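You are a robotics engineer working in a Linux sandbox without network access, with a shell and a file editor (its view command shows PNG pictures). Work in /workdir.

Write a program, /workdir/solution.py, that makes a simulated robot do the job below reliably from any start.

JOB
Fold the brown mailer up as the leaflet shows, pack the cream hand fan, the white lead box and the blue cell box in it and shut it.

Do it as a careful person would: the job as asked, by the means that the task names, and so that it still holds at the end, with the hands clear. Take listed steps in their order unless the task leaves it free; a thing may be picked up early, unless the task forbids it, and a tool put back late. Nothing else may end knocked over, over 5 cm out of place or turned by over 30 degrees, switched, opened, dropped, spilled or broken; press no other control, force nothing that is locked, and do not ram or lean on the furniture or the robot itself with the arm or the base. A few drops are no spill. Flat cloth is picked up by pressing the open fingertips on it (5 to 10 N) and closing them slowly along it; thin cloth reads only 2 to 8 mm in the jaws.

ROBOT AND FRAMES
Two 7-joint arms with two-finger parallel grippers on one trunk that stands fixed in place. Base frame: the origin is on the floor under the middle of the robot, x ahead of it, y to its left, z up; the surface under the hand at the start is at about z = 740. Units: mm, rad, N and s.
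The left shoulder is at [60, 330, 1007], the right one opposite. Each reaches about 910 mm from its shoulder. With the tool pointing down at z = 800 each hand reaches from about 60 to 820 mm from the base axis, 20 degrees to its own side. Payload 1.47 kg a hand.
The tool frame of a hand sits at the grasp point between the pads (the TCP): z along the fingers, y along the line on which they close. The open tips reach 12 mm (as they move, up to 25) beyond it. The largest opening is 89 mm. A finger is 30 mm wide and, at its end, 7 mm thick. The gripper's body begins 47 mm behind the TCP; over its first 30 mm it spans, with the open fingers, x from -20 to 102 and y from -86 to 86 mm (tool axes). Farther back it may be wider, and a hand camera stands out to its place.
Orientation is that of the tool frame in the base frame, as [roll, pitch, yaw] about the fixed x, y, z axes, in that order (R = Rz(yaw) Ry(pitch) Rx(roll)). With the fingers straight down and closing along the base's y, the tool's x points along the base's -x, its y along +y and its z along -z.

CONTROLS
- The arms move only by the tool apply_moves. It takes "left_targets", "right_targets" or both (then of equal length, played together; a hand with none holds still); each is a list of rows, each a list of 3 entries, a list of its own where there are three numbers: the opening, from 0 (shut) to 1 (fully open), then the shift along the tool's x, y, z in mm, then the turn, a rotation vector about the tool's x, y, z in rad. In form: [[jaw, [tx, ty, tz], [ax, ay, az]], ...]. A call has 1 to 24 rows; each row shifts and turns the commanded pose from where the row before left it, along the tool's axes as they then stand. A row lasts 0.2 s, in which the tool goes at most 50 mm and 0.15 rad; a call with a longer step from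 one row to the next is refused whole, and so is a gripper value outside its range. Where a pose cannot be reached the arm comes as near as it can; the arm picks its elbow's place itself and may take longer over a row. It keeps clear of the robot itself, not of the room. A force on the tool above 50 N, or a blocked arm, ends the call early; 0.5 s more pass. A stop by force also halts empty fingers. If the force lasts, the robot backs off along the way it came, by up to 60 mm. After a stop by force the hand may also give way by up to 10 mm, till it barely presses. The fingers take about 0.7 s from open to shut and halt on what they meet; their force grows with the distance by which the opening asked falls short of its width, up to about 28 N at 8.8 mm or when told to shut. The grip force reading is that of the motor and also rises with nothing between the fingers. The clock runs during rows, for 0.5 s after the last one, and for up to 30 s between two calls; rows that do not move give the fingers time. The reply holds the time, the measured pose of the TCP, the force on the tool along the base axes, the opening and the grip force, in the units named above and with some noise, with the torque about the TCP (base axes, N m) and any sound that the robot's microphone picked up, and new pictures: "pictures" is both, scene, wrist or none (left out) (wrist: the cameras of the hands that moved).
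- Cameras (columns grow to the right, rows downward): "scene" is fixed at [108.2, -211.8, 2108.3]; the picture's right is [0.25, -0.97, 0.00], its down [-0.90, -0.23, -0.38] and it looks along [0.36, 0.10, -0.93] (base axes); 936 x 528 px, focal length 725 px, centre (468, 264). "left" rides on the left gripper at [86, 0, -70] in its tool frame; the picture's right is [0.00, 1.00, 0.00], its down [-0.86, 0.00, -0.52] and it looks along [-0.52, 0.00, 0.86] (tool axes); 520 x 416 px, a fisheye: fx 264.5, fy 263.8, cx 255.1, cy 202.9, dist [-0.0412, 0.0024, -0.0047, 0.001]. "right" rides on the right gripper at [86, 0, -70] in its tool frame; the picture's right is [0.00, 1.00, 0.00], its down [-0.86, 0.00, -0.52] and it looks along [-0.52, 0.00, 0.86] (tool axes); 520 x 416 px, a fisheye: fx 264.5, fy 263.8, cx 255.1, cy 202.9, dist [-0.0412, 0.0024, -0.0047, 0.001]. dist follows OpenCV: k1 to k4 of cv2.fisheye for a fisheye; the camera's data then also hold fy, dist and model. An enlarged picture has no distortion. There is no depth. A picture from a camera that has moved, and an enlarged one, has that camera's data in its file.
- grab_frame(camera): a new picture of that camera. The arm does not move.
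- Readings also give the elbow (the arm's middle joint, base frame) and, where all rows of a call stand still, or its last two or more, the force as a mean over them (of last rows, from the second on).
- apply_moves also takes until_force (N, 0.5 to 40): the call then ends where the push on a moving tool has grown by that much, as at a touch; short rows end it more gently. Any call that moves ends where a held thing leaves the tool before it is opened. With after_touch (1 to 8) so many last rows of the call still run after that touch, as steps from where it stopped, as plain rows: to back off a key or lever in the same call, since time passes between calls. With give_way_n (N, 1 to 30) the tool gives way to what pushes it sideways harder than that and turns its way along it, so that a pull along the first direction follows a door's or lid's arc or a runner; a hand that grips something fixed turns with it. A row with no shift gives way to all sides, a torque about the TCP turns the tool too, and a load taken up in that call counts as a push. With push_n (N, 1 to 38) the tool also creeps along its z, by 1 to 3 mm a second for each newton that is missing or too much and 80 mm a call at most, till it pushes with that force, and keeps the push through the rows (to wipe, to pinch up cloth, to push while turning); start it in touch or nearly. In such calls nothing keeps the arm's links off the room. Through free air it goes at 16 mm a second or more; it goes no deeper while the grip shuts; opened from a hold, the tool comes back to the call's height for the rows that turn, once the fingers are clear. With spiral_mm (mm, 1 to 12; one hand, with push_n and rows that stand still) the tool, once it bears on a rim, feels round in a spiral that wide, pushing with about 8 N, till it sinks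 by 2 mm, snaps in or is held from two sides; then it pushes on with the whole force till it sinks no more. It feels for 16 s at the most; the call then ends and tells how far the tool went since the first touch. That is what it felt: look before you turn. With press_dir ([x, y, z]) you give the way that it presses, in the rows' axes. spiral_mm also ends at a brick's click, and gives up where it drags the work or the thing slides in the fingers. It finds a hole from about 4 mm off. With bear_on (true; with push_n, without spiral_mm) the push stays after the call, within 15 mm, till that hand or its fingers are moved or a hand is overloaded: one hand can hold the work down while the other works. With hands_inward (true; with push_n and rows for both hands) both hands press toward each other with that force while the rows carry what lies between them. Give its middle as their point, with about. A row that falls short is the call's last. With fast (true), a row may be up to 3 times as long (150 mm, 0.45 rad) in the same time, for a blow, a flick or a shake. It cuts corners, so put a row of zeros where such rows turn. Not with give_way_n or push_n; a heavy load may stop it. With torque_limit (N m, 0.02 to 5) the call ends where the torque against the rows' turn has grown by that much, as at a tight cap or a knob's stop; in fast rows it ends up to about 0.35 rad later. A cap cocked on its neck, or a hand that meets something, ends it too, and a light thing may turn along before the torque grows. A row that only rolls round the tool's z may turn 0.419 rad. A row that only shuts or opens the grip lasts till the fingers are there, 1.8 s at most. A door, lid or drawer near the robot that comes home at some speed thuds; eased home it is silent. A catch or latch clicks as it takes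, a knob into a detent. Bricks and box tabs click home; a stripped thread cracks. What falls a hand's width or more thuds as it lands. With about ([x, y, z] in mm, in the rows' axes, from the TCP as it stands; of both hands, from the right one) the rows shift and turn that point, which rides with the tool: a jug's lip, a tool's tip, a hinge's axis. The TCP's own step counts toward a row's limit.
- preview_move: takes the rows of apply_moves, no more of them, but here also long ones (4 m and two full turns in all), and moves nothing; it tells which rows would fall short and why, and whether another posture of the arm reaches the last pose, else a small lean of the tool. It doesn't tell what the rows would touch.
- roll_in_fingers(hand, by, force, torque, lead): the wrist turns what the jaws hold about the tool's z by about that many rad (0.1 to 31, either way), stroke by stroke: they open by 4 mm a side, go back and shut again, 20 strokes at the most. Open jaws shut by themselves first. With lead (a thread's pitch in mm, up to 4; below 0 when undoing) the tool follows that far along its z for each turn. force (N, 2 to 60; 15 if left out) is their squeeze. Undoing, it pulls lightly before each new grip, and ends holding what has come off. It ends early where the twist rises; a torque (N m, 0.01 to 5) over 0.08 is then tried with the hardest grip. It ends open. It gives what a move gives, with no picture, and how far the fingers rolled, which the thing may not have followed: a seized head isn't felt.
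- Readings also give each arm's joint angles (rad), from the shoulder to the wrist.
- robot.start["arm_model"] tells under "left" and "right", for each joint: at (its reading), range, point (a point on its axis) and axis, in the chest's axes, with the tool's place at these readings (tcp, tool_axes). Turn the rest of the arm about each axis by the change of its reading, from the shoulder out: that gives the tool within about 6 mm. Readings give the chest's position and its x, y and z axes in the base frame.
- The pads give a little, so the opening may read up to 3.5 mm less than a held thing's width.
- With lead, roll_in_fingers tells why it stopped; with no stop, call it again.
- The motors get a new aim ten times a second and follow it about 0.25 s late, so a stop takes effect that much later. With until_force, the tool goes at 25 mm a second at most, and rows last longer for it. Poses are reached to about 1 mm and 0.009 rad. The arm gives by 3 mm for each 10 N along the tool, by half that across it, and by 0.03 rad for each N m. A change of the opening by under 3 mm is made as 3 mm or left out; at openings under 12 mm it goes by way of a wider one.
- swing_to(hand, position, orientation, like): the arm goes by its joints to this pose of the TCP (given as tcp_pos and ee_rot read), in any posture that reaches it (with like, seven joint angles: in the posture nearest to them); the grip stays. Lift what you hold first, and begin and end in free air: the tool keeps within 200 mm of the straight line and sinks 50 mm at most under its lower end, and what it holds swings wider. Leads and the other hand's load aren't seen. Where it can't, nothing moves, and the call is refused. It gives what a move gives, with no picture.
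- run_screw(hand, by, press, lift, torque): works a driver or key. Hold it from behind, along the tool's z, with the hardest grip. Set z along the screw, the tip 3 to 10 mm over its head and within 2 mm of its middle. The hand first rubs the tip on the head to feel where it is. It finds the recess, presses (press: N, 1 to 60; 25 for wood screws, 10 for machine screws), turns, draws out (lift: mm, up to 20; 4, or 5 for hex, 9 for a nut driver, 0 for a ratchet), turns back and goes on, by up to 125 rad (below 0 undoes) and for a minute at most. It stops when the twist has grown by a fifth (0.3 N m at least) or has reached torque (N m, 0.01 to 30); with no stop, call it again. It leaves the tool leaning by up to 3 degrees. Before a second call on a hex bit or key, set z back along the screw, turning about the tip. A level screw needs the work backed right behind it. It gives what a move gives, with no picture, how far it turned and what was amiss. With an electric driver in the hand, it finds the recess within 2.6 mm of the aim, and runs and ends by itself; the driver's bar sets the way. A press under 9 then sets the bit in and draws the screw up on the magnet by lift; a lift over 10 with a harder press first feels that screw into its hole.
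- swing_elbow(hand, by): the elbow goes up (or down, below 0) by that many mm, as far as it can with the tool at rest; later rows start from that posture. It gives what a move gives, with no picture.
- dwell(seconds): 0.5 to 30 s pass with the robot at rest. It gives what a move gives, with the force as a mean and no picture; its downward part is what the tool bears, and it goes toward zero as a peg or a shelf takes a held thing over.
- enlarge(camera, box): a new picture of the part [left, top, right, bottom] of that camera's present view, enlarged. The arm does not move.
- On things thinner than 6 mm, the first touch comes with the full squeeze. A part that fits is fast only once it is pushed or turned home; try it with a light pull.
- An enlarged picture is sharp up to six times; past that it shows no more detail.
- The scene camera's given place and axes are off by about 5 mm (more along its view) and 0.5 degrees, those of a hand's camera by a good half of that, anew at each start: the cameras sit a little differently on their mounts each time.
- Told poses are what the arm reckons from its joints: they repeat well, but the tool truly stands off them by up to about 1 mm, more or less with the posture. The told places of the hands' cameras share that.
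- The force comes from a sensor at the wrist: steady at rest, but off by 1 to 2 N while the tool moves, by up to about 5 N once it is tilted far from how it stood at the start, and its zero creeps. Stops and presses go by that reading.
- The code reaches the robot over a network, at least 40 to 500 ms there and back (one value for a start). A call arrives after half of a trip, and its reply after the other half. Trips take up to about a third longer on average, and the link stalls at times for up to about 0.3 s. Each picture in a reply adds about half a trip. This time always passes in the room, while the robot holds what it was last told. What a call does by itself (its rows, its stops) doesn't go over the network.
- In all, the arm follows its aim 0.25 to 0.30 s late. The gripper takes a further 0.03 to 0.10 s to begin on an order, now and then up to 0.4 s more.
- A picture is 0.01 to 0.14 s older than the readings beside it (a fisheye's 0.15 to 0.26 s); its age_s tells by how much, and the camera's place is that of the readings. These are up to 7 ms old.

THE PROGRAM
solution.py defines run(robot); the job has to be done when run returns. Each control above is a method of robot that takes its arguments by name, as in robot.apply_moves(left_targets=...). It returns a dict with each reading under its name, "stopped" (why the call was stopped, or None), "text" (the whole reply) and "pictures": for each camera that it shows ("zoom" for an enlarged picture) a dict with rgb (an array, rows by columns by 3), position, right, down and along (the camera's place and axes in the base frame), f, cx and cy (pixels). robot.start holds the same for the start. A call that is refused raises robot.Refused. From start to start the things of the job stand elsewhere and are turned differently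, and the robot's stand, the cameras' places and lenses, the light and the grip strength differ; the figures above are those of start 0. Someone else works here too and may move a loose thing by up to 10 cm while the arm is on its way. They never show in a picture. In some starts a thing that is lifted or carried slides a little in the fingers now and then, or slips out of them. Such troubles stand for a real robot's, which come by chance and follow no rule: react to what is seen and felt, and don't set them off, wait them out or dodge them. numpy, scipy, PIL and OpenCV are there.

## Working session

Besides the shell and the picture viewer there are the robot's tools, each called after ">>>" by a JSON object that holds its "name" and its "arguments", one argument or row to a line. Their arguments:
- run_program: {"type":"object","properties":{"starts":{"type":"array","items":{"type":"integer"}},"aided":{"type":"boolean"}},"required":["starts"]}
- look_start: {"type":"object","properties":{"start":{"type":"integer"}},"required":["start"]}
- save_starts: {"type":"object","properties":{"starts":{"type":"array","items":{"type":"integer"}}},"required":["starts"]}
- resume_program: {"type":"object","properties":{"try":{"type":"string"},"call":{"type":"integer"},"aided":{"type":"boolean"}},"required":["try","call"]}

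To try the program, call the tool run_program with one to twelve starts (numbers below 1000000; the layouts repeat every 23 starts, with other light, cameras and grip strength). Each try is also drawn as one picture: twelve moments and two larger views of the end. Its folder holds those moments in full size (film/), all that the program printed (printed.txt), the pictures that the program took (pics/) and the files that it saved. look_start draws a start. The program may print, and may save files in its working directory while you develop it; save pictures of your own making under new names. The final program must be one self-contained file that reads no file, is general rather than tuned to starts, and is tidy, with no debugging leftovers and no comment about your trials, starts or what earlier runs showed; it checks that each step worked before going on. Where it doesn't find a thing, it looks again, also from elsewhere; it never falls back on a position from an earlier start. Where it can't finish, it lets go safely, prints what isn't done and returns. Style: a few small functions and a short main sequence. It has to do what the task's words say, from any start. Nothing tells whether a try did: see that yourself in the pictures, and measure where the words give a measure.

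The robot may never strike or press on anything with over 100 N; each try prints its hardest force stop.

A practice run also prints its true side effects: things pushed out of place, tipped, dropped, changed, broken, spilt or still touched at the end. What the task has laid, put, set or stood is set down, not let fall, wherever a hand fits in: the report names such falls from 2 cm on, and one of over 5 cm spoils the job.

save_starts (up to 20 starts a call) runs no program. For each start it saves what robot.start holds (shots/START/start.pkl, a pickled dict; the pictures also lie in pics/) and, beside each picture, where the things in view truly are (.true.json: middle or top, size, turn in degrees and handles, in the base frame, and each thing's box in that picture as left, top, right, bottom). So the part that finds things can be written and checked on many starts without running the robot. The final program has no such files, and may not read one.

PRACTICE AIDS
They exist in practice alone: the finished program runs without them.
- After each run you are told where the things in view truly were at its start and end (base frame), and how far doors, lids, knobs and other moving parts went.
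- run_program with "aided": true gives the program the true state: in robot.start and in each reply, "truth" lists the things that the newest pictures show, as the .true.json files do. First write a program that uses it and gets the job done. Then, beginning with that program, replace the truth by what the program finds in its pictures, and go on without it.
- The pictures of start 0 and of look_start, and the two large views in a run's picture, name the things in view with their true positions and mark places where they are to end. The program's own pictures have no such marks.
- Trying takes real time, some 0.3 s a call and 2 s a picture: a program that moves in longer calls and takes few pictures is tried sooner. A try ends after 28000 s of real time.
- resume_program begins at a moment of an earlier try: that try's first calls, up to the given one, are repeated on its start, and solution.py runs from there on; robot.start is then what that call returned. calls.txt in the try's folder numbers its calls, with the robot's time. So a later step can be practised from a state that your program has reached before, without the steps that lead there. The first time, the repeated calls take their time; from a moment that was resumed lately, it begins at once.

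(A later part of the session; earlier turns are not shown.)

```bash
    return mask


def search_blank(rig, pictures):
    """Slide and turn the flat blank's shape over a plan of the table."""
    plan, best = votes(rig, pictures, on_table(500, 0, 0), 900, 6, ['card'], GROUND), []
    for yaw in range(-180, 180, 4):
        shape = np.float32(footprint(mailer_solids(turned(Z, yaw)), 420, 6))
        _, score, _, (x, y) = cv2.minMaxLoc(cv2.filter2D(plan, -1, 1.3 * shape - 0.3 * cv2.dilate(shape, np.ones((15, 15))), borderType=0))
        best.append((score / shape.sum(), 500 + 6 * x - 900, 6 * y - 900, yaw))
    score, *place = max(best)
    return on_table(*place) if score > 0.4 else None


def calibrate(rig, pictures):
    """Fit the flat blank's place and the hand cameras' mounting errors to pictures taken from several sides."""
    def model(x):
        return mailer_solids(on_table(*x[:3])), {'left': x[3:9], 'right': x[9:]}
    x, miss, _ = fit(pictures, ['card'], GROUND, model, lying(rig.box, 0.5) + ([(0, 3, 2)] * 3 + [(0, 0.3, 0.3)] * 3) * 2)
    rig.note('calibrate', miss, x[3:])  # DEV
    rig.box = on_table(*x[:3])
    rig.error.update(model(x)[1])
    return miss < 0.03


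def find_edge(rig, pictures):
    """The table's front edge, as a frame with x along it and y onto the table."""
    frame, best = rig.box @ pose(-100 * V), []
    plan = votes(rig, pictures, frame, 450, 2, ['table'], ['floor'])
    points, sign = 2.0 * np.argwhere(plan)[:, ::-1] - 450, plan[plan != 0]
    for yaw in np.arange(-50, 50, 0.25):
        profile = np.bincount(np.int32(points @ [-sin(yaw), cos(yaw)] + 700.5), sign, 1400)
        rise = np.convolve(profile, np.r_[np.linspace(0, 1, 12), 0, np.linspace(-1, 0, 12)], 'same')
        best.append((rise.max(), yaw, rise.argmax() - 700))
    score, yaw, offset = max(best)
    rig.note('edge score', score)  # DEV
    return frame @ turned(Z, yaw) @ pose(offset * V) if score > 200 else None


def measure(rig, pictures, **expected):
    """Fit the mailer's place and the named creases, from their expected and their former angles. Tells whether it fits."""
    def model(x):
        return mailer_solids(on_table(*x[:3]), **{**rig.fold, **dict(zip(expected, x[3:]))}), rig.error
    for angles in (expected.values(), [rig.fold.get(name, 0) for name in expected]):
        x, miss, seen = fit(pictures, ['card'], GROUND, model, lying(rig.box, 0.5) + [(deg, 20, 2) for deg in angles])
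        rig.compare(x, expected, miss, seen)  # DEV
        if miss < 0.03 and seen > 0.3:
            rig.box = on_table(*x[:3])
            rig.fold.update(zip(expected, x[3:]))
            return True
    return False


def look(rig, **expected):
    if not any(measure(rig, view_from(rig, where), **expected) for where in (lookout, outer_lookout, lookout)):
        raise Stuck('the mailer does not look as it should')


def sight(rig, name, picture, guess):
    """Fit an item to one picture. Gives its place, the share of it that misses and the share in view."""
    x, miss, seen = fit([picture], ITEMS[name].colours, GROUND + ['card'], lambda x: (item_solids(name, on_table(*x)), rig.error), lying(guess, 1.5))
    rig.note('sight', name, picture[0], x, miss, seen)  # DEV
    return on_table(*x), miss, seen


def search_item(rig, name, pictures):
    """Try the item's shape on each blob of its colour and size. Tells whether one fits."""
    area = footprint(ITEMS[name].solids, 120, 3).sum()
    for camera, picture in pictures:
        mask = np.uint8(plan_view(picture, rig.error[camera], on_table(500, 0, 0, 12), 750, 3)[ITEMS[name].colours[0]])
        mask = cv2.morphologyEx(cv2.morphologyEx(mask, cv2.MORPH_CLOSE, np.ones((3, 3))), cv2.MORPH_OPEN, np.ones((4, 4)))
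        for blob in cv2.findContours(mask, cv2.RETR_EXTERNAL, cv2.CHAIN_APPROX_NONE)[0]:
            (x, y), (w, h), yaw = cv2.minAreaRect(blob)
            if 0.5 < cv2.contourArea(blob) / area < 2.5 and max(w, h) < 3 * np.sqrt(area):
                guesses = [on_table(500 + 3 * x - 750, 3 * y - 750, yaw + 90 * (h > w) + flip) for flip in (0, 180)]
                place, miss, seen = min((sight(rig, name, (camera, picture), guess) for guess in guesses), key=lambda found: found[1])
                if miss < 0.2 and seen > 0.7:
                    rig.items[name] = place
                    return True
    return False


def find_item(rig, name, pictures=()):
    """Search the pictures at hand, and then new ones from the lookouts and from over both sides of the table."""
    def aside(v):
        return lambda s: tips((s * 380, v, 280), (0, -15))
    if not search_item(rig, name, pictures):
        if not any(search_item(rig, name, view_from(rig, where, 'both')) for where in (lookout, aside(-80), aside(120), lookout)):
            raise Stuck(f'the {name} is not to be seen')


def survey(rig):
    """Find the blank, the table's edge and the items. Gives the pictures that were taken."""
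    blank = search_blank(rig, rig.pictures())
    for s in sorted(HAND, key=lambda s: s * rig.aim[s][1, 3]):
        rig.swing(s, tips((s * 260, 0, 300), cam=s * U))
    for _ in range(3):
        if blank is not None:
            rig.box = blank
            pictures = [p for where in (outer_lookout, inner_lookout, lookout) for p in view_from(rig, where, 'both')][::-1]
            close = [p for p in pictures if p[0] != 'scene']
            rig.edge = find_edge(rig, close) if calibrate(rig, close) else None
            if rig.edge is not None:
                for name in ITEMS:
                    find_item(rig, name, close + pictures)
                return pictures
        blank = search_blank(rig, view_from(rig, lookout, 'both'))
    raise Stuck("the flat mailer or the table's edge is not to be seen")
E
cat > dev/p/k_items.py <<'E'


def pick(rig, name):
    """Grip the item, looking again on the way in case it has been moved. Gives the hand's pose in the item's frame."""
    s, _, _, along, width, height, _ = ITEMS[name]
    hold = tips((along, 0, height), cam=U, gap=width)

    def grasp():
        T = np.linalg.inv(rig.box) @ rig.items[name]
        if len(ITEMS[name].solids) == 1 and T[:3, 0] @ (V + 0.6 * U) < 0:
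            rig.items[name], T = rig.items[name] @ turned(Z, 180), T @ turned(Z, 180)
        return T @ hold

    for _ in range(5):
        rig.move({s: pose(110 * Z) @ grasp()}, {s: width + 26}, rest=1, pictures='wrist')
        if not search_item(rig, name, rig.pictures()):
            find_item(rig, name)
            continue
        rig.move({s: [pose(110 * Z) @ grasp(), pose(55 * Z) @ grasp()]}, speed=30)
        if rig.attempt({s: grasp()}, speed=10, until_force=5, pictures='wrist'):
            place, miss, seen = sight(rig, name, rig.pictures()[0], rig.items[name])
            shift, turn = step_between(rig.items[name], place)
            if miss < 0.3 and seen > 0.3 and np.linalg.norm(shift) < 6 and abs(turn[2]) < 0.15:
                if abs(rig.grip(s, 0) - width) < 5:
                    return pose(-shift[0] * U) @ hold
                rig.grip(s, width + 26)
        rig.shift(s, 110 * Z)
    raise Stuck(f'the {name} cannot be gripped')


def holds(rig, name):
    return abs(rig.opening(ITEMS[name].hand) - ITEMS[name].width) < 6


def set_down(rig, name, T):
    """Lower the held item until it bears, and let go if that is at the hand pose T. Tells whether it was."""
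    s = ITEMS[name].hand
    rig.attempt({s: pose(14 * Z) @ T}, speed=10, until_force=4) and rig.attempt({s: pose(-3 * Z) @ T}, speed=3, until_force=3)
    rig.note('set down', rig.here(s)[2, 3] - T[2, 3])  # DEV
    if not holds(rig, name) or rig.here(s)[2, 3] > T[2, 3] + 12:
        return False
    rig.grip(s, ITEMS[name].width + 7)
    return True


def park(rig, name, place):
    s = ITEMS[name].hand
    for _ in range(3):
        hold = pick(rig, name)
        there = np.linalg.inv(rig.box) @ pose(place[:3, 3] - rig.items[name][:3, 3]) @ rig.items[name] @ hold
        done = rig.attempt({s: [pose(30 * Z) @ rig.here(s), pose(30 * Z) @ there]}, speed=30) and set_down(rig, name, there)
        if done:
            rig.items[name] = rig.box @ there @ np.linalg.inv(hold)
        rig.shift(s, 110 * Z)
        if done:
            return
    raise Stuck(f'the {name} cannot be set aside')


def clear_space(rig, pictures, route):
    """Move each item that lies where the blank or the hands will pass to the nearest free part of the table."""
    spot, reach, step = route[-1], 700, 4
    local = np.linalg.inv(spot)
    passed = [c for A, B in zip(route, route[1:]) for k in range(7) for c in mailer_solids(local @ between(A, B, k / 6))]
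    passed = footprint(passed + [bar(-265, 265, 800, 0, 0)], reach, step)
    free = (cv2.medianBlur(votes(rig, pictures, spot, reach, step, ['table'], ['floor', 'card', 'pale', 'blue']), 5) > 0) & ~passed.astype(bool)
    shifts = sorted(((u, v) for u in range(-300, 301, 10) for v in range(-300, 301, 10)), key=lambda d: np.hypot(*d))

    def room(area, name, place):
        solids = item_solids(name, local @ place)
        points = np.vstack(solids + [c.mean(0) for c in solids])[:, :2]
        return step * area[tuple(np.clip(np.int32((points + reach) / step + 0.5), 0, len(area) - 1).T[::-1])].min()

    def distances(mask):
        return cv2.distanceTransform(np.uint8(mask), cv2.DIST_L2, 3)

    for name, item in ITEMS.items():
        if room(distances(passed == 0), name, rig.items[name]) < 18:
            area = distances(free)
            places = (spot @ pose((*d, 0)) @ local @ rig.items[name] for d in shifts)
            place = next((T for T in places if room(area, name, T) > 32 and 260 < np.hypot(T[0, 3] - 60, T[1, 3] + 330 * item.hand) < 620), None)
            if place is None:
                raise Stuck(f'there is no room to set the {name} aside')
            park(rig, name, place)
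            free &= footprint(item_solids(name, local @ place), reach, step) == 0


def pack(rig, name):
    s, (u, v, turn, lean) = ITEMS[name].hand, ITEMS[name].berth
    berth = pose((u, v, CARD)) @ turned(Z, turn)
    for _ in range(3):
        hold = pick(rig, name)
        there = berth @ turned(U, lean) @ hold
        beside = pose((s * 300, -20, 88)) @ turned(Z, 90 - s * 45) @ hold
        if rig.attempt({s: [pose(88 * Z) @ rig.here(s), beside, pose(85 * Z) @ there]}, speed=35, rest=1) and set_down(rig, name, there):
            rig.move({s: rig.here(s) @ pose(-85 * Z)}, speed=25, rest=1, pictures='wrist')
            sight(rig, name, rig.pictures()[0], rig.box @ berth)
            rig.move({s: [pose((s * 150, -30, 140)) @ there, lookout(s)]})
            return
        raise Stuck('pack')
E
cat > dev/p/m_fold.py <<'E'


def lifting_side(rig):
    """The side on which the front wall lies nearer to the table's edge."""
    return 1 if rig.box[:3, 0] @ rig.edge[:3, 1] < 0 else -1


def overhanging(rig):
    """Where the blank has to lie for the end of its front wall to stand out over the table's edge."""
    end = np.linalg.inv(rig.edge) @ rig.box @ [lifting_side(rig) * 98, -HALF_V - WALL, 0, 1]
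    return pose(-max(end[1] + 28, 0) * rig.edge[:3, 1]) @ rig.box


def working_spot(rig):
    inward = rig.edge[:3, 1]
    edge = rig.edge[:3, 3] @ inward
    return pose(inward * max(min(450, edge + 140), edge + 95) + TABLE * Z, rig.edge[:3, :3])


def drag_to_edge(rig):
    for _ in range(5):
        s, way = -lifting_side(rig), step_between(rig.box, overhanging(rig))[0]
        if np.linalg.norm(way) < 9:
            return
        touch = tips((0, 60, CARD), gap=OPEN)
        rig.move({s: pose(25 * Z) @ touch}, {s: OPEN})
        rig.press(s, touch, 6)
        rig.attempt({s: pose(1.4 * way) @ rig.here(s)}, speed=5, push_n=6)
        rig.lift(s, 40 * Z)
        look(rig)
    raise Stuck("the blank does not slide to the table's edge")


def fold_front_wall(rig):
    """Lift the wall's overhanging end from beyond the table's edge and crease it down over the floor."""
    def at(deg, out=0):
        along, outward = np.array([0, -cos(deg), sin(deg)]), np.array([0, -sin(deg), -cos(deg)])
        hinge = np.array([s * 98, -HALF_V, CARD / 2]) + outward * CARD / 2
        if deg < 68:
            inset = np.interp(deg, [0, 40], [3, 0]) - out
            return tips(hinge + along * (WALL - inset), (0, -22), off=(15.5, 0, -16))
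        return tips(hinge + along * 55 + outward * 4, (0, -22), off=(11.5, 0, -4))
    drag_to_edge(rig)
    s = lifting_side(rig)
    holder = tips((-s * 20, 25, CARD), (-s * 18, 0))
    rig.move({s: pose(90 * Z) @ at(0, 16), -s: pose(30 * Z) @ holder}, {s: 0, -s: 0})
    rig.press(-s, holder, 18, 2 * V)
    rig.move({s: pose(30 * Z) @ at(0, 16)})
    rig.move({s: at(0, 16)}, speed=10, until_force=8)
    rig.move({s: [at(deg) for deg in range(0, 41, 5)]}, speed=8)
    rig.move({s: [at(deg) for deg in range(48, 153, 8)]}, speed=12, rest=2)
    rig.move({s: [at(deg) for deg in range(132, 59, -20)] + [pose(60 * Z) @ at(60)]})
    rig.lift(-s, 110 * Z)


def pinch_front_wall(rig, s, u=60, lean=18):
    grasp = tips((s * u, -HALF_V, 42), (s * lean, 0), s * U)
    rig.move({s: pose((0, -14, 60)) @ grasp}, {s: 70}, rest=1)
    rig.move({s: [pose(-10 * V) @ grasp, grasp]}, speed=25)
    if not 1 < rig.grip(s, 0) < 7:
        raise Stuck('the front wall is not between the fingers')
    return grasp


def behind_lid(s, deg, u, r, lean):
    """Shut fingertips against the outside of the back wall or lid, which stand at deg, r from the floor's crease."""
    back = np.interp(deg, [110, 165], [15, 6])
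    return tips((s * u, HALF_V + r * cos(deg) + back * sin(deg), r * sin(deg) - back * cos(deg)), (s * lean[0], lean[1]))


def under_wing(s, deg):
    return behind_lid(s, deg, np.interp(deg, [55, 90], [130, 95]), 155, (np.interp(deg, [35, 95], [68, 50]), np.interp(deg, [35, 95], [-20, 30])))


def raise_lid(rig, s):
    """The other hand slides the blank to the working spot by its front wall and tips it up, so that
    hand s gets under the lid's wing and can raise the lid and the back wall together."""
    grasp, under = pinch_front_wall(rig, -s), under_wing(s, 32)
    rig.box = working_spot(rig)
    rig.move({-s: [pose(Z) @ grasp, grasp], s: lookout(s)}, {s: 0}, speed=25, turn=0.07)
    rig.move({-s: turned(V, -s * 21, -s * FLAP_END * U) @ grasp, s: pose((s * 110, -90, 130)) @ under}, speed=30)
    rig.move({s: [pose((s * 90, 0, 60)) @ under, pose((s * 60, 0, 6)) @ under]})
    rig.move({s: under}, speed=20)
    rig.move({-s: grasp}, speed=15)
    rig.grip(-s, 60)
    holder = tips((-s * 25, -5, CARD + 4), (-s * 20, -14), -s * U)
    rig.shift(-s, 80 * Z)
    rig.move({-s: [pose(120 * Z) @ holder, pose(50 * Z) @ holder]}, {-s: 0})
    rig.press(-s, holder)
    rig.move({s: [under_wing(s, deg) for deg in range(35, 96, 10)]}, speed=20, rest=1)
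    rig.move({s: [under_wing(s, deg) for deg in range(85, 34, -10)]}, speed=30)
    rig.lift(-s, 110 * Z)


def fold_back_wall(rig, s=1):
    """Crease the back wall down over the floor, so that it stays upright when it has sprung back."""
    raise_lid(rig, s)
    holder = tips((-s * 166, -10, CARD + 7), (-s * 36, 0), V - s * U)
    rig.move({-s: [pose((-s * 20, 0, 100)) @ holder, pose(20 * Z) @ holder]})
    rig.press(-s, holder, 20, -3 * V)
    over = [behind_lid(s, 97, 30, 120, (38, 32)), behind_lid(s, 100, -30, 80, (30, 26))]
    over += [behind_lid(s, deg, -40, 54, (22, np.interp(deg, [104, 140], [22, 0]))) for deg in range(106, 171, 8)]
    rig.move({s: [under_wing(s, deg) for deg in range(45, 96, 10)] + over[:3]}, speed=20)
    rig.move({s: over[3:]}, speed=12, rest=2)
    rig.call('dwell', seconds=7)
    rig.move({s: over[-2:1:-2] + [behind_lid(s, 82, 0, 80, (25, 24)), behind_lid(s, 76, 230, 110, (28, 15))]}, speed=30)
    rig.lift(-s, (-s * 30, 0, 110))


def fold_ears(rig, s):
    """Walk the shut fingertips round each ear's hinge until it lies close to its wall.
    The other hand holds the floor down, and its body keeps the lid from tipping forward."""
    def back(deg):
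        at = s * (115 + np.interp(deg, [-60, 0, 90], [52, 63, 50])), 114
        return against(panel('back_ear', s, back=87, back_ear=deg), at, (s * 34, np.interp(deg, [-60, 0, 120, 165], [4, -4, -14, -26])), s * U)

    def front(deg):
        return against(panel('front_ear', s, front=68, front_ear=deg), (s * 167, -105), (s * 15, 0), s * U)

    holder = tips((-s * 65, 14, CARD), cam=-s * U)
    rig.move({-s: [pose((-s * 150, -20, 120)) @ holder, pose((-s * 40, -50, 100)) @ holder, pose((0, -25, 40)) @ holder],
              s: [pose((s * 100, -120, 60)) @ back(-75), pose((s * 80, 30, 40)) @ back(-75)]}, {s: 0, -s: 0})
    rig.press(-s, holder, 18)
    rig.move({s: pose((0, 30, 40)) @ back(-75)})
    for ear, first, last in ((back, -75, 166), (front, -45, 160)):
        rig.move({s: pose((105 - ear(first)[2, 3]) * Z) @ ear(first)}, rest=1)
        rig.move({s: ear(first)}, speed=25)
        rig.move({s: [ear(deg) for deg in [*range(first, last, 15), last]]}, speed=15, rest=1)
        rig.move({s: [ear(135), ear(105), ear(70), pose((s * 50, 0, 70)) @ ear(60)]})
    rig.lift(-s, (-s * 40, -50, 100))


def fold_side(rig, s):
    """Raise the side flap, roll its inner wall over the ears and push its tabs along the floor until they click home."""
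    def under(deg):
        spin = np.interp(deg, [50, 90], [0, 90])
        return against(panel('outer', s, outer=deg), (s * 228, -10), (s * np.interp(deg, [40, 90], [62, 25]), 0), cos(spin) * V + s * sin(spin) * U)

    def over(deg):
        P = panel('inner', s, outer=90, top=min(deg, 95), inner=max(deg - 95, 0))
        return against(P, (s * np.interp(deg, [0, 90, 120, 150], [228, 233, 236, 247]), -10), (s * np.interp(deg, [0, 60, 150], [25, 15, -12]), 0), s * U)

    start = tips((s * 216, -10, 66), (s * 62, 0))
    rig.move({s: pose((s * 90, 0, 70)) @ start}, {s: 0})
    grasp = pinch_front_wall(rig, -s, 38, 25)
    pivot = HALF_U if rig.fold.get(HAND[-s] + '_outer', 0) > 45 else FLAP_END
    rig.move({-s: turned(V, -s * np.degrees(np.arcsin(92 / (pivot + 228))), -s * pivot * U) @ grasp}, speed=30)
    rig.move({s: [pose((s * 60, 0, 5)) @ start, start]}, speed=25)
    rig.move({-s: grasp, s: under(42)}, speed=12)
    rig.bear(-s, grasp, 15, 3)
    rig.move({s: [under(deg) for deg in range(50, 91, 10)]}, speed=15)
    low, seat = tips((s * 75, -10, 9), (-s * 14, 0), s * U), tips((s * 114, -10, 72), cam=s * U)
    rig.move({s: [over(deg) for deg in range(15, 156, 10)] + [low]}, speed=12)
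    rig.attempt({s: low}, rest=20, push_n=27, press_dir=(low[:3, :3].T @ unit([s, 0, 0.15])).tolist())
    rig.lift(s, -s * 40 * U)
    rig.move({s: [pose((-s * 30, 0, 15)) @ seat, pose(10 * Z) @ seat]}, speed=25)
    rig.attempt({s: pose(-12 * Z) @ seat}, speed=3, until_force=15)
    rig.move({s: pose((s * 60, 0, 70)) @ seat})
    rig.grip(-s, 50)
    rig.lift(-s, 90 * Z)
E
python3 - <<'E'
import re
f='/workdir/dev/p/n_lid.py'; t=open(f).read()
t=re.sub(r"; rig\.(say|snap)\([^()]*\)","",t)
t=t.replace("def fold_tuck(rig, s):","def fold_tuck(rig, s=1):").replace("def shut_lid(rig, s):","def shut_lid(rig, s=1):")
t=t.replace("    leave(s)\n","    flatten_wings(rig)\n    leave(s)\n")
t=t.replace("rig.move({s: [on_lid(75)]}, {s: 60}, speed=8)","rig.attempt({s: on_lid(75)}, {s: 60}, speed=8)").replace("rig.move({s: top}, speed=4, until_force=8)","rig.attempt({s: top}, speed=4, until_force=8)")
t=t.replace("rig.move({s: grasp(s, 60) for s in HAND}, {s: 24 for s in HAND})","rig.attempt({s: grasp(s, 60) for s in HAND}, {s: 24 for s in HAND})")
open(f,'w').write('\n'+t)
E
cat > dev/p/x_main.py <<'E'


def fold(rig, what, action, **ranges):
    """Do a folding step and see that each named crease (lowest, expected and highest angle) then stands within its range."""
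    for _ in range(1):
        rig.note('==', what)  # DEV
        action(rig)
        loose = {name: rig.fold.get(name, 0) for name in ('front', 'back', 'lid') if rig.fold.get('left_outer', 0) < 45}
        look(rig, **{**loose, **{name: usual for name, (_, usual, _) in ranges.items()}})
        if all(low <= rig.fold[name] <= high for name, (low, _, high) in ranges.items()):
            return
    raise Stuck(f'could not {what}')


def job(rig):
    pictures = survey(rig)
    clear_space(rig, pictures, [rig.box, overhanging(rig), working_spot(rig)])
    look(rig)
    fold(rig, 'raise the front wall', fold_front_wall, front=(58, 75, 100))
    fold(rig, 'raise the back wall', fold_back_wall, back=(78, 87, 100))
    for s, side in HAND.items():
        fold(rig, f'turn the {side} ears in', lambda rig: fold_ears(rig, s), **{f'{side}_{end}_ear': (50, 83, 130) for end in ('front', 'back')})
    for s, side in HAND.items():
        rig.fold.update({side + '_top': 87, side + '_inner': 93, side + '_front_ear': 90, side + '_back_ear': 90})
        fold(rig, f'lock the {side} side', lambda rig: fold_side(rig, s), **{side + '_outer': (84, 90, 96)})
    rig.fold.update(front=89, back=90, left_outer=90, right_outer=90, lid=0)
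    for name in ITEMS:
        rig.note('==', name)  # DEV
        pack(rig, name)
    look(rig, left_wing=0, right_wing=0, lid=0)
    fold(rig, 'bend the wings in', fold_wings, left_wing=(45, 58, 110), right_wing=(45, 58, 110))
    fold(rig, 'bend the tuck flap in', fold_tuck, left_wing=(87, 100, 125), right_wing=(87, 93, 125), tuck=(45, 60, 100), lid=(-15, 0, 15))
    rig.fold['tuck'] = 90
    fold(rig, 'shut the lid', shut_lid, lid=(82, 90, 100))


def run(robot):
    rig = Rig(robot)
    try:
        job(rig)
    except Stuck as trouble:
        print('Not done:', trouble)
E
rm dev/p/z_run.py; cat > dev/p/y_dev.py <<'E'

np.set_printoptions(precision=1, suppress=True, linewidth=200)
import pickle, zlib, os, sys, time
REPLAY = None
SNAP = ()
class Tape:
    """records replies; plays the first ones back when a try is resumed"""
    def __init__(s, robot):
        s.robot = robot; s.Refused = robot.Refused; s.log = [('start', s.pack(robot.start))]; s.old = []; s.start = robot.start
        if REPLAY and not globals().get('MOCK'):
            s.old = pickle.load(open(f'/workdir/runs/{REPLAY[0]}/tape.pkl', 'rb'))[:REPLAY[1] + 1]
            s.log = s.old[:1]; s.start = s.unpack(s.old[0][1])
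    def pack(s, r): return None if globals().get('MOCK') else zlib.compress(pickle.dumps(dict(r)), 1)
    def unpack(s, b): return pickle.loads(zlib.decompress(b))
    def live(s): return len(s.log) >= len(s.old)
    def __getattr__(s, name):
        def f(**a):
            if not s.live():
                n, b = s.old[len(s.log)]; assert n == name, (len(s.log), n, name)
                s.log.append((n, b)); return s.unpack(b)
            r = getattr(s.robot, name)(**a); s.log.append((name, s.pack(r))); return r
        return f
    def save(s):
        if not globals().get('MOCK'): pickle.dump(s.log, open('tape.pkl', 'wb'))
def short(k): return ''.join(w[0] for w in k.replace('_', ' ').split())
class DevRig(Rig):
    def __init__(self, robot):
        super().__init__(Tape(robot)); self.truth = {}; self.take(self.reading); self.lines = []; self.sc = self.reading['pictures']['scene']; DevRig.me = self
    def take(self, r):
        self.last = {x['name']: x for x in r.get('truth', []) or []}
        for k, x in self.last.items():
            if k in ITEMS and k in self.truth and np.linalg.norm(np.subtract(x['centre'], self.truth[k]['centre'])) > 3:
                self.note('   moved', k, (np.linalg.inv(self.box) @ [*x['centre'], 1])[:3], 'yaw', x['yaw'] - place_of(self.box)[2], 'tilt', x['tilt'])
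        self.truth.update(self.last)
    def note(self, *a):
        self.lines.append(' '.join(f'{x:.3g}' if isinstance(x, (float, np.floating)) else str(x) for x in a))
    def call(self, name, **a):
        super().call(name, **a); r = self.reading; f = sys._getframe(1)
        while f.f_code.co_name in ('attempt', 'move', 'shift', 'grip', 'bear', 'press', 'lift', 'swing'): f = f.f_back
        hands = [s for s in (-1, 1) if HAND[s] + '_targets' in a or name != 'apply_moves']
        odd = [r['stopped'] or ''] + [l for l in r['text'].split('\n') if 'out of reach' in l] + [str(r.get('heard') or '')]
        self.note(len(self.robot.log) - 1, f"t{r['time']:.0f} {f.f_code.co_name}:{f.f_lineno}", *(f"{HAND[s][0]}{np.int32((np.linalg.inv(self.box) @ self.measured(s) @ [0, 0, tip_reach(self.opening(s)), 1])[:3].round())} F{np.int32(self.force(s).round())} g{self.opening(s):.0f}" for s in hands), *('!! ' + x for x in odd if x))
        if r.get('truth'): self.take(r)
        if f.f_code.co_name in SNAP and self.robot.live(): self.snap()
    def state(self):
        m = self.last.get('brown mailer'); d = ''
        if m: d = f"d={np.array(place_of(np.linalg.inv(self.box) @ on_table(*m['centre'][:2], m['yaw'])))} t{m['tilt']}"
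        return d + ' ' + ' '.join(f"{short(k[13:])}={x['now']:.0f}" for k, x in sorted(self.last.items()) if 'now' in x and abs(x['now']) > 2.5)
    def snap(self, half=260):
        c = self.sc; d = self.box[:3, 3] + self.box[:3, 1] * 40 + [0, 0, 60] - c['position']; z = d @ c['along']
        u = c['cx'] + c['f'] * (d @ c['right']) / z; v = c['cy'] + c['f'] * (d @ c['down']) / z; r = half * c['f'] / z
        self.take(self.robot.robot.enlarge(camera='scene', box=[int(b) for b in (max(0, u - r * 1.3), max(0, v - r), min(936, u + r * 1.3), min(528, v + r))]))
        self.note('   snap', self.state())
    def compare(self, x, names, miss, seen):
        old, self.box = self.box, on_table(*x[:3])
        self.note('LOOK', np.array(x[:3]), 'moved', np.array(place_of(np.linalg.inv(old) @ self.box)), f'miss {miss:.3f} seen {seen:.2f}', *(f'{short(k)}={v:.0f}' for k, v in zip(names, x[3:])), '| true', self.state())
        self.box = old
Rig, plain_run = DevRig, run
def run(robot):
    t = time.time()
    try: plain_run(robot)
    finally:
        me = DevRig.me; me.robot.save()
        if not globals().get('MOCK'): open('log.txt', 'w').write('\n'.join(me.lines) + '\n')
        print([l for l in me.lines if l.startswith('==')][-1:], f'{time.time() - t:.0f}s real')
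E
dev/rp; cat dev/p/n_lid.py | head -50; cat > dev/mock.py <<'E'
import sys, pickle, json, glob, numpy as np, importlib.util, io, contextlib
from scipy.spatial.transform import Rotation as Rot
sys.path.insert(0, '/workdir/dev')
from lib0 import fk, ik, LO, HI, pose
EDGES = dict(zip(range(23), [350,200,300,300,300,350,400,300,350,300,200,300,300,400,350,350,300,300,450,350,300,300,300]))
class Mock:
    class Refused(Exception): pass
    def __init__(s, n):
        s.start = pickle.load(open(f'/workdir/shots/{n}/start.pkl', 'rb')); s.tr = {}
        for f in glob.glob(f'/workdir/shots/{n}/pics/*.true.json'):
            for v in json.load(open(f)).values():
                if isinstance(v, list): s.tr.update({x['name']: x for x in v})
        s.q = {h: np.array(s.start[h + '_joint angles']) for h in ('left', 'right')}
        s.T = {h: pose(s.start[h + '_tcp_pos'], Rot.from_euler('xyz', s.start[h + '_ee_rot']).as_matrix()) for h in s.q}
        s.gap = {h: 88.8 for h in s.q}; s.t = 0; s.n = 0; s.bad = {}; s.log = []
    def names(s):
        f = sys._getframe(); names = []
        while f:
            if f.f_code.co_filename.endswith('solution.py'): names.append((f.f_code.co_name, f.f_lineno, f.f_locals))
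            f = f.f_back
        return [n for n in names if n[0] not in ('f', 'call', 'move', 'attempt', 'shift', 'grip', 'press', 'bear', 'lift', 'swing')]
    def reply(s):
        s.n += 1; N = s.names(); width = next((s.m.ITEMS[n[2]['name']].width for n in N if n[0] in ('pick', 'park', 'pack')), 3)
        r = dict(time=s.t, stopped=None, text='', pictures=s.start['pictures'], heard='click, click')
        for h in s.q:
            r[h + '_tcp_pos'] = s.T[h][:3, 3].tolist(); r[h + '_ee_rot'] = Rot.from_matrix(s.T[h][:3, :3]).as_euler('xyz').tolist()
            r[h + '_finger_gap'] = s.gap[h] or width; r[h + '_contact_force'] = [0, 0, 0.]; r[h + '_joint angles'] = s.q[h].tolist()
        return r
    def solve(s, h, key):
        q, e = ik(h, s.T[h], s.q[h], np.array([0, 0.2, -0.2, 0, 0, 0, 0]), 25)
        if q[3] < 0.45: q2 = q.copy(); q2[1] -= 0.3; q2[3] = 1.0; q, e = ik(h, s.T[h], q2, np.array([0, 0.2, -0.2, 0, 0, 0, 0]), 25)
        s.q[h] = q; m = np.minimum(q - LO, HI - q)
        why = 'reach' if e > 0.01 else f'J{m.argmin()+1}' if m.min() < 0.08 else 'straight' if q[3] < 0.6 else None
        if why: s.bad.setdefault(f'{key} {h[0]} {why}', 0); s.bad[f'{key} {h[0]} {why}'] += 1
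    def apply_moves(s, left_targets=None, right_targets=None, **kw):
        rows = {h: r for h, r in (('left', left_targets), ('right', right_targets)) if r}; key = '%s:%d' % s.names()[0][:2]
        for i in range(len(next(iter(rows.values())))):
            for h, r in rows.items():
                j, d, w = r[i]; assert np.linalg.norm(d) <= 50.01 and np.linalg.norm(w) <= 0.1501 and 0 <= j <= 1
                s.T[h] = s.T[h] @ pose(d, Rot.from_rotvec(w).as_matrix()); s.gap[h] = j * 88.8; s.solve(h, key)
            s.t += 0.2; s.log.append((key, dict(s.T), dict(s.gap), dict(s.q)))
        s.t += 0.7
        return s.reply()
    def swing_to(s, hand, position, orientation, like=None):
        s.T[hand] = pose(position, Rot.from_euler('xyz', orientation).as_matrix()); s.q[hand] = ik(hand, s.T[hand], like)[0]; s.solve(hand, 'swing'); s.t += 4
        return s.reply()
    def __getattr__(s, k): return lambda **a: s.reply()
def load():
    sp = importlib.util.spec_from_file_location('solution', '/workdir/solution.py'); m = importlib.util.module_from_spec(sp); sp.loader.exec_module(m); m.MOCK = True; return m
def play(m, n):
    r = Mock(n); r.m = m; b = r.tr['brown mailer']; yaw = -45 if n == 18 else -90
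    def place(k): x = r.tr[k]; return m.on_table(*x['centre'][:2], x['yaw'] + 90 * ('fan' in k))
    def measure(rig, pictures, **e):
        if any(x[0] == 'drag_to_edge' for x in r.names()): rig.box = m.overhanging(rig)
        rig.fold.update(e); return True
    def item(rig, k, p): rig.items.setdefault(k, place(k)); return True
    m.search_blank = lambda *a: place('brown mailer'); m.calibrate = lambda *a: True; m.measure = measure; m.search_item = item
    m.find_edge = lambda *a: m.on_table(0, 0, yaw) @ m.pose(EDGES[n] * m.V); m.sight = lambda rig, k, p, g, *a, **b: (g, 0, 1)
    m.votes = lambda rig, p, frame, reach, step, *a: np.float32(np.add.outer(frame[:3, 1] @ rig.edge[:3, 1] * np.arange(-reach, reach + 1, step), frame[:3, 0] @ rig.edge[:3, 1] * np.arange(-reach, reach + 1, step)) + (frame - rig.edge)[:3, 3] @ rig.edge[:3, 1] > 0)
    out = io.StringIO()
    with contextlib.redirect_stdout(out): m.run(r)
    return r, out.getvalue()
if __name__ == '__main__':
    m = load()
    for n in map(int, sys.argv[1:]):
        r, out = play(m, n); print(n, EDGES[n], f'{r.t:.0f}s {r.n} calls', sum('park' in l for l in m.DevRig.me.lines) // 2, 'parked', r.bad, out[:out.index('[')])
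E
time python3 dev/mock.py 5 0 1 6 8
```

```text
REPLAY = None


def fold_wings(rig):
    """Both hands pinch a wing from above; each in turn bends its own in while the other steadies the lid."""
    def grasp(s, deg, back_off=0):
        upright = tips((s * 143, HALF_V, 180), (s * 24, 0), -s * U)
        return panel('wing', s, back=90, wing=deg) @ np.linalg.inv(panel('back', back=90)) @ upright @ pose(-back_off * Z)
    rig.move({s: pose((s * 40, -90, 20)) @ grasp(s, 0, 55) for s in HAND}, {s: 70 for s in HAND})
    rig.move({s: [grasp(s, 0, 55), grasp(s, 0)] for s in HAND}, speed=25)
    rig.move({s: grasp(s, 0) for s in HAND}, {s: 0 for s in HAND})
    for s in HAND:
        rig.move({s: [grasp(s, deg) for deg in (*range(20, 121, 20), 100, 80, 60)]}, speed=15)
    rig.attempt({s: grasp(s, 60) for s in HAND}, {s: 24 for s in HAND})
    rig.move({s: [grasp(s, 60, 55), pose((s * 70, -20, 0)) @ grasp(s, 60, 55)] for s in HAND})


def over_wing(s, u):
    return tips((s * u, HALF_V, 160), (s * 65, 0), s * U, 64)


def flatten_wings(rig):
    """From both sides at once, slide the open jaws over the lid's edges and squeeze the wings flat against it."""
    rig.move({s: [pose((s * 30, 0, 50)) @ over_wing(s, 175), over_wing(s, 165)] for s in HAND}, {s: 64 for s in HAND}, rest=1)
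    rig.move({s: over_wing(s, 78) for s in HAND}, speed=10)
    rig.move({s: over_wing(s, 78) for s in HAND}, {s: 0 for s in HAND}, rest=4)


def fold_tuck(rig, s=1):
    """Sweep the tuck flap forward while the other hand still holds the lid."""
    def sweep(deg):
        return against(panel('tuck', back=90, tuck=deg), (s * 20, 337), (s * 25, np.interp(deg, [0, 60], [10, 0])), s * U)
    def leave(h):
        rig.grip(h, 64)
        rig.move({h: over_wing(h, 170)}, speed=20)
    flatten_wings(rig)
    leave(s)
    rig.move({s: [pose((s * 160, 30, 10)) @ sweep(0), pose(30 * V) @ sweep(0)]}, {s: 0}, rest=1)
    rig.move({s: [sweep(deg) for deg in (*range(0, 121, 15), 120, 100, 75, 50)] + [pose((s * 60, 0, 40)) @ sweep(50)]}, speed=12)
    leave(-s)


def shut_lid(rig, s=1):
    """The open jaws of hand s straddle the lid's front edge, bend the tuck flap under and lead it in behind
    the front wall; the other hand keeps the mailer from sliding back."""
    def astride(lid, flap, reach=47, lean=0):
        p = panel('tuck', back=90, lid=lid, tuck=flap) @ [0, 294 + reach, 0, 1]
        return tips(p[:3], (0, lean), s * U, 56, (0, s * 28, 0))
    def bent(lid, lean, flap=118):
        return astride(lid, flap, 56 * cos(lid + lean) / sin(flap), lean)
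    def on_lid(lid):
5 350 430s 214 calls 1 parked {} 
0 350 419s 206 calls 1 parked {} 
1 200 447s 223 calls 2 parked {'pinch_front_wall:628 l J4': 1, 'raise_lid:650 l J4': 1, 'fold_ears:695 r J4': 4, 'fold_ears:696 r J4': 3, 'fold_ears:697 r J4': 8, 'fold_ears:695 l J4': 4, 'fold_ears:696 l J4': 3, 'fold_ears:697 l J4': 8, 'pack:564 l J7': 3, 'set_down:507 l J7': 14, 'set_down:511 l J7': 1, 'pack:565 l J7': 5, 'pack:567 l J7': 3, 'shut_lid:787 r J7': 2} 
6 400 430s 214 calls 2 parked {} 
8 350 431s 214 calls 1 parked {} 
real	0m46.081s
user	0m45.997s
sys	0m0.116s
```

```bash
cd /workdir; ls; ls dev dev/p; wc -l dev/p/*.py; cat dev/mk dev/rp; cat dev/p/a_core.py dev/p/b_model.py
```

```text
__pycache__
dev
pics
runs
shots
solution.py
start0
dev:
blank.png
blankview.py
col.py
e1.py
e2.py
e3.py
e4.py
e5.py
e6.py
e7.py
e8.py
g1.png
g2.png
gripview.py
handview.py
jv.py
kin_test.py
layout.py
leaf.png
lib0.py
lidsim
m_fold_keep.py
minisim.py
mk
mk.sh
mock.py
msim.py
old
orthos.png
orthos.py
p
pr
rp
scenes0.png
scenes1.png
scenes2.png
scenes3.png
scenes_rest.png
sheet.png
sheet.py
survey.py
tape.py
v1.py
v2.py
v3.py
v4.py
v5.py
v6.py
vt.py

dev/p:
a_core.py
b_model.py
d_see.py
e_find.py
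k_items.py
m_fold.py
n_lid.py
x_main.py
y_dev.py
  159 dev/p/a_core.py
   63 dev/p/b_model.py
  105 dev/p/d_see.py
  142 dev/p/e_find.py
  100 dev/p/k_items.py
  160 dev/p/m_fold.py
   65 dev/p/n_lid.py
   42 dev/p/x_main.py
   65 dev/p/y_dev.py
  901 total
#!/bin/bash
cat /workdir/dev/p/*.py > /workdir/solution.py && python3 -m py_compile /workdir/solution.py
#!/bin/bash
# rp RUN N [STAGE] : set the replay point (no arguments: none) and build; with STAGE: begin there without the tape
cd /workdir
if [ -z "$1" ]; then v=None; else v="('$(basename $(ls -d runs/$1* | head -1))', $2${3:+, \"$3\"})"; fi
sed -i "s/^REPLAY = .*/REPLAY = $v/" dev/p/y_dev.py; dev/mk; grep ^REPLAY solution.py
"""Folds the brown mailer, packs the fan and the two small boxes in it and shuts it."""
from collections import namedtuple

import cv2
import numpy as np
from scipy.spatial.transform import Rotation as Rot

TABLE, OPEN = 740.0, 88.8
HAND = {1: 'right', -1: 'left'}
U, V, Z = np.eye(3)


def unit(v):
    return np.asarray(v, float) / np.linalg.norm(v)


def cos(deg):
    return np.cos(np.radians(deg))


def sin(deg):
    return np.sin(np.radians(deg))


def pose(p=(0, 0, 0), R=np.eye(3)):
    T = np.eye(4)
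    T[:3, :3], T[:3, 3] = R, p
    return T


def turned(axis, deg, about=(0, 0, 0)):
    R = cv2.Rodrigues(unit(axis) * np.radians(deg))[0]
    return pose(about - R @ about, R)


def step_between(A, B):
    """Shift and turn that take pose A to pose B, in A's axes."""
    D = np.linalg.inv(A) @ B
    return D[:3, 3], Rot.from_matrix(D[:3, :3]).as_rotvec()


def tip_reach(gap):
    """How far the fingertips stand beyond the TCP at this opening."""
    return np.sqrt(55 ** 2 - (gap / 2 - 8.9) ** 2) - 29.8


def tips(p, lean=(0, 0), cam=V, gap=0, off=(0, 0, 0)):
    """Hand pose with the fingertips (plus off, in tool axes) at p. The hand leans by
    lean degrees toward +u and +v, and its camera stands out toward cam."""
    z = -unit([*np.tan(np.radians(lean)), 1])
    x = unit(cam - z * (cam @ z))
    R = np.column_stack([x, np.cross(z, x), z])
    return pose(p - R @ (np.array(off) + [0, 0, tip_reach(gap)]), R)


def on_table(x, y, yaw, z=0):
    return pose((x, y, TABLE + z)) @ turned(Z, yaw)


def place_of(T):
    return [T[0, 3], T[1, 3], np.degrees(np.arctan2(T[1, 0], T[0, 0]))]


def between(A, B, share):
    shift, turn = step_between(A, B)
    return A @ pose(shift * share, Rot.from_rotvec(turn * share).as_matrix())


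class Stuck(Exception):
    """A step has not worked."""


class Rig:
    """Both arms, moved by poses in the mailer's frame, and all that is known of the scene."""

    def __init__(self, robot):
        self.robot, self.reading = robot, robot.start
        self.aim = {s: self.measured(s) for s in HAND}
        self.gap = {s: self.opening(s) for s in HAND}
        self.error = {camera: np.zeros(6) for camera in ('scene', 'left', 'right')}
        self.box, self.edge, self.fold, self.items, self.clicks = on_table(430, 0, -90), None, {}, {}, 0

    def call(self, name, **args):
        self.reading = getattr(self.robot, name)(**args)
        self.clicks += str(self.reading.get('heard')).count('click')

    def pictures(self):
        return sorted(self.reading['pictures'].items())

    def measured(self, s):
        r, h = self.reading, HAND[s]
        return pose(r[h + '_tcp_pos'], Rot.from_euler('xyz', r[h + '_ee_rot']).as_matrix())

    def here(self, s):
        return np.linalg.inv(self.box) @ self.aim[s]

    def opening(self, s):
        return self.reading[HAND[s] + '_finger_gap']

    def force(self, s):
        return self.box[:3, :3].T @ self.reading[HAND[s] + '_contact_force']

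    def attempt(self, paths, gaps=None, speed=45, turn=0.14, rest=0, **options):
        """Take the hands through their lists of poses, all in step. Tells whether they got there."""
        paths = {s: [self.box @ T for T in (p if isinstance(p, list) else [p])] for s, p in paths.items()}
        self.gap.update(gaps or {})
        ways = {s: [self.aim[s]] for s in paths}
        for i in range(max(map(len, paths.values()))):
            legs = {s: (ways[s][-1], p[min(i, len(p) - 1)]) for s, p in paths.items()}
            n = int(max(np.max(np.linalg.norm(step_between(*leg), axis=1) / [speed, turn]) for leg in legs.values()) + 0.999) or 1
            for s, leg in legs.items():
                ways[s] += [between(*leg, k / n) for k in range(1, n + 1)]
        ways = {s: way + way[-1:] * rest for s, way in ways.items()}
        last = len(ways[s]) - 1
        for first in range(0, last, 24):
            parts = {s: way[first:first + 25] for s, way in ways.items()}
            rows = {HAND[s] + '_targets': [[min(1.0, self.gap[s] / OPEN), *(x.tolist() for x in step_between(A, B))]
                                           for A, B in zip(part, part[1:])] for s, part in parts.items()}
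            self.call('apply_moves', **rows, **{k: v for k, v in options.items() if k != 'pictures' or first + 24 >= last})
            off = max(np.linalg.norm(step_between(part[-1], self.measured(s))[0]) for s, part in parts.items())
            short = self.reading['stopped'] or 'out of reach' in self.reading['text'] and off > 6
            for s, part in parts.items():
                self.aim[s] = self.measured(s) if short or 'push_n' in options else part[-1]
            if short:
                return False
        return True

    def move(self, paths, gaps=None, **options):
        if not self.attempt(paths, gaps, **options):
            raise Stuck(self.reading['stopped'] or 'an arm falls short of its aim')

    def shift(self, s, d, **options):
        self.move({s: pose(d) @ self.here(s)}, **options)

    def grip(self, s, gap):
        self.attempt({s: self.here(s)}, {s: gap})
        return self.opening(s)

    def bear(self, s, T, force, rest):
        self.attempt({s: T}, rest=rest, push_n=force, bear_on=True, press_dir=(-self.aim[s][2, :3]).tolist())

    def press(self, s, T, force=15, braced=(0, 0, 0)):
        """Bring the tips down to T and keep bearing on what lies there, braced against a coming push."""
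        self.move({s: pose(4 * Z) @ T}, speed=12)
        self.bear(s, self.here(s), force, 4)
        self.bear(s, pose((self.force(s) - braced) * [0.45, 0.45, 0]) @ self.here(s), force, 2)

    def lift(self, s, d):
        """Leave a contact; the arm's give is then gone from its reading."""
        self.shift(s, d)
        self.aim[s] = self.measured(s)

    def swing(self, s, T):
        """Go to T by the joints, into a posture with the elbow up and the wrist unwound."""
        T = self.box @ T
        aside = np.arctan2(T[1, 3] + 330 * s, T[0, 3] - 60)
        self.call('swing_to', hand=HAND[s], position=T[:3, 3].tolist(), like=[s * aside + 0.2, 0.1, -0.2, 2.1, 0, 1.0, aside],
                  orientation=Rot.from_matrix(T[:3, :3]).as_euler('xyz').tolist())
        self.aim[s] = self.measured(s)

# The mailer's frame: u to the right, v toward the lid, z up, from the middle of the floor's underside.
HALF_U, HALF_V, CARD, WALL, FLAP_END = 118.2, 76.4, 2.8, 67.0, 259.5
PANELS = {  # parent, a point of the crease, and the outline of the flat blank's right half
    'floor': (None, None, [(0, -76.4), (118.2, -76.4), (118.2, 76.4), (0, 76.4)]),
    'front': ('floor', -HALF_V * V, [(0, -76.4), (115.1, -76.4), (115.1, -143.5), (11, -143.5), (0, -133)]),
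    'back': ('floor', HALF_V * V, [(0, 76.4), (115.1, 76.4), (115.1, 144.9), (0, 144.9)]),
    'front_ear': ('front', 115.1 * U, [(115.1, -78), (186.5, -78), (186.5, -126), (162, -138.5), (115.1, -142)]),
    'back_ear': ('back', 115.1 * U, [(115.1, 78), (186.5, 78), (186.5, 126), (162, 138.5), (115.1, 142)]),
    'outer': ('floor', HALF_U * U, [(118.2, -76.4), (186.2, -76.4), (186.2, 76.4), (118.2, 76.4)]),
    'top': ('outer', 186.2 * U, [(186.2, -73), (193.1, -73), (193.1, 73), (186.2, 73)]),
    'inner': ('top', 193.1 * U, [(193.1, -73), (258, -71), (260.5, -50), (260.5, 50), (258, 71), (193.1, 73)]),
    'lid': ('back', 144.9 * V, [(0, 144.9), (107.5, 144.9), (107.5, 294), (0, 294)]),
    'wing': ('lid', 107.5 * U, [(107.5, 147), (122, 150), (144, 170), (165.5, 207), (165.5, 266), (107.5, 287)]),
    'tuck': ('lid', 294 * V, [(0, 294), (102.5, 294), (102.5, 337), (95, 350), (82, 356), (0, 356)])}
BACK = 87  # degrees at which the creased back wall stands


def panel(name, s=1, **fold):
    """Pose of a panel on side s, with the named creases bent by so many degrees."""
    parent, crease, _ = PANELS[name]
    if parent is None:
        return np.eye(4)
    crease = crease * [s, 1, 1]
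    bend = fold.get(name, fold.get(f'{HAND[s]}_{name}', 0))
    return panel(parent, s, **fold) @ turned((crease[1], -crease[0], 0), bend, crease + CARD / 2 * Z)


def slab(outline, low, high):
    return np.array([(x, y, z, 1.0) for x, y in outline for z in (low, high)])


def mailer_solids(place, **fold):
    return [slab(outline, 0, CARD) * [s, 1, 1, 1] @ (place @ panel(name, s, **fold)).T
            for name, (_, _, outline) in PANELS.items() for s in HAND]


def against(P, at, lean, cam=V):
    """Shut fingertips against the outer face of the panel with pose P, at a point of the flat blank."""
    T, outside = tips((P @ [*at, CARD / 2, 1])[:3], lean, cam), -P[:3, 2]
    return pose(outside * (3 + np.abs(outside @ T[:3, :2]) @ [13, 5])) @ T



def bar(first, last, width, low, high):
    return slab([(x, y) for x in (first, last) for y in (-width / 2, width / 2)], low, high)


def disc(x, radius, low, high):
    return slab([(x + radius * cos(a), radius * sin(a)) for a in range(0, 360, 15)], low, high)


# Hand, colours, convex solids, the grip (along the item, width, height of the tips) and the place in the mailer (u, v, turn, lean).
Item = namedtuple('Item', 'hand colours solids along width height berth')
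ITEMS = {
    'cream hand fan': Item(-1, ['pale'], [np.vstack([disc(49.5, 47, 3, 8), disc(49.5, 35, 0, 41)]),
                                          np.vstack([bar(-93, 10, 36, 2, 8), bar(-76, 10, 36, 8, 28)])], -18, 36, 8, (-10, 6, 210, -9)),
    'white lead box': Item(1, ['pale'], [bar(-37, 37, 30, 0, 20)], 0, 30, 11, (56, -47, 0, -15)),
    'blue cell box': Item(1, ['blue', 'pale'], [bar(-37, 37, 22, 0, 22)], 8, 22, 11, (57, -4, 17, 0))}


def item_solids(name, place):
    return [corners @ place.T for corners in ITEMS[name].solids]
```

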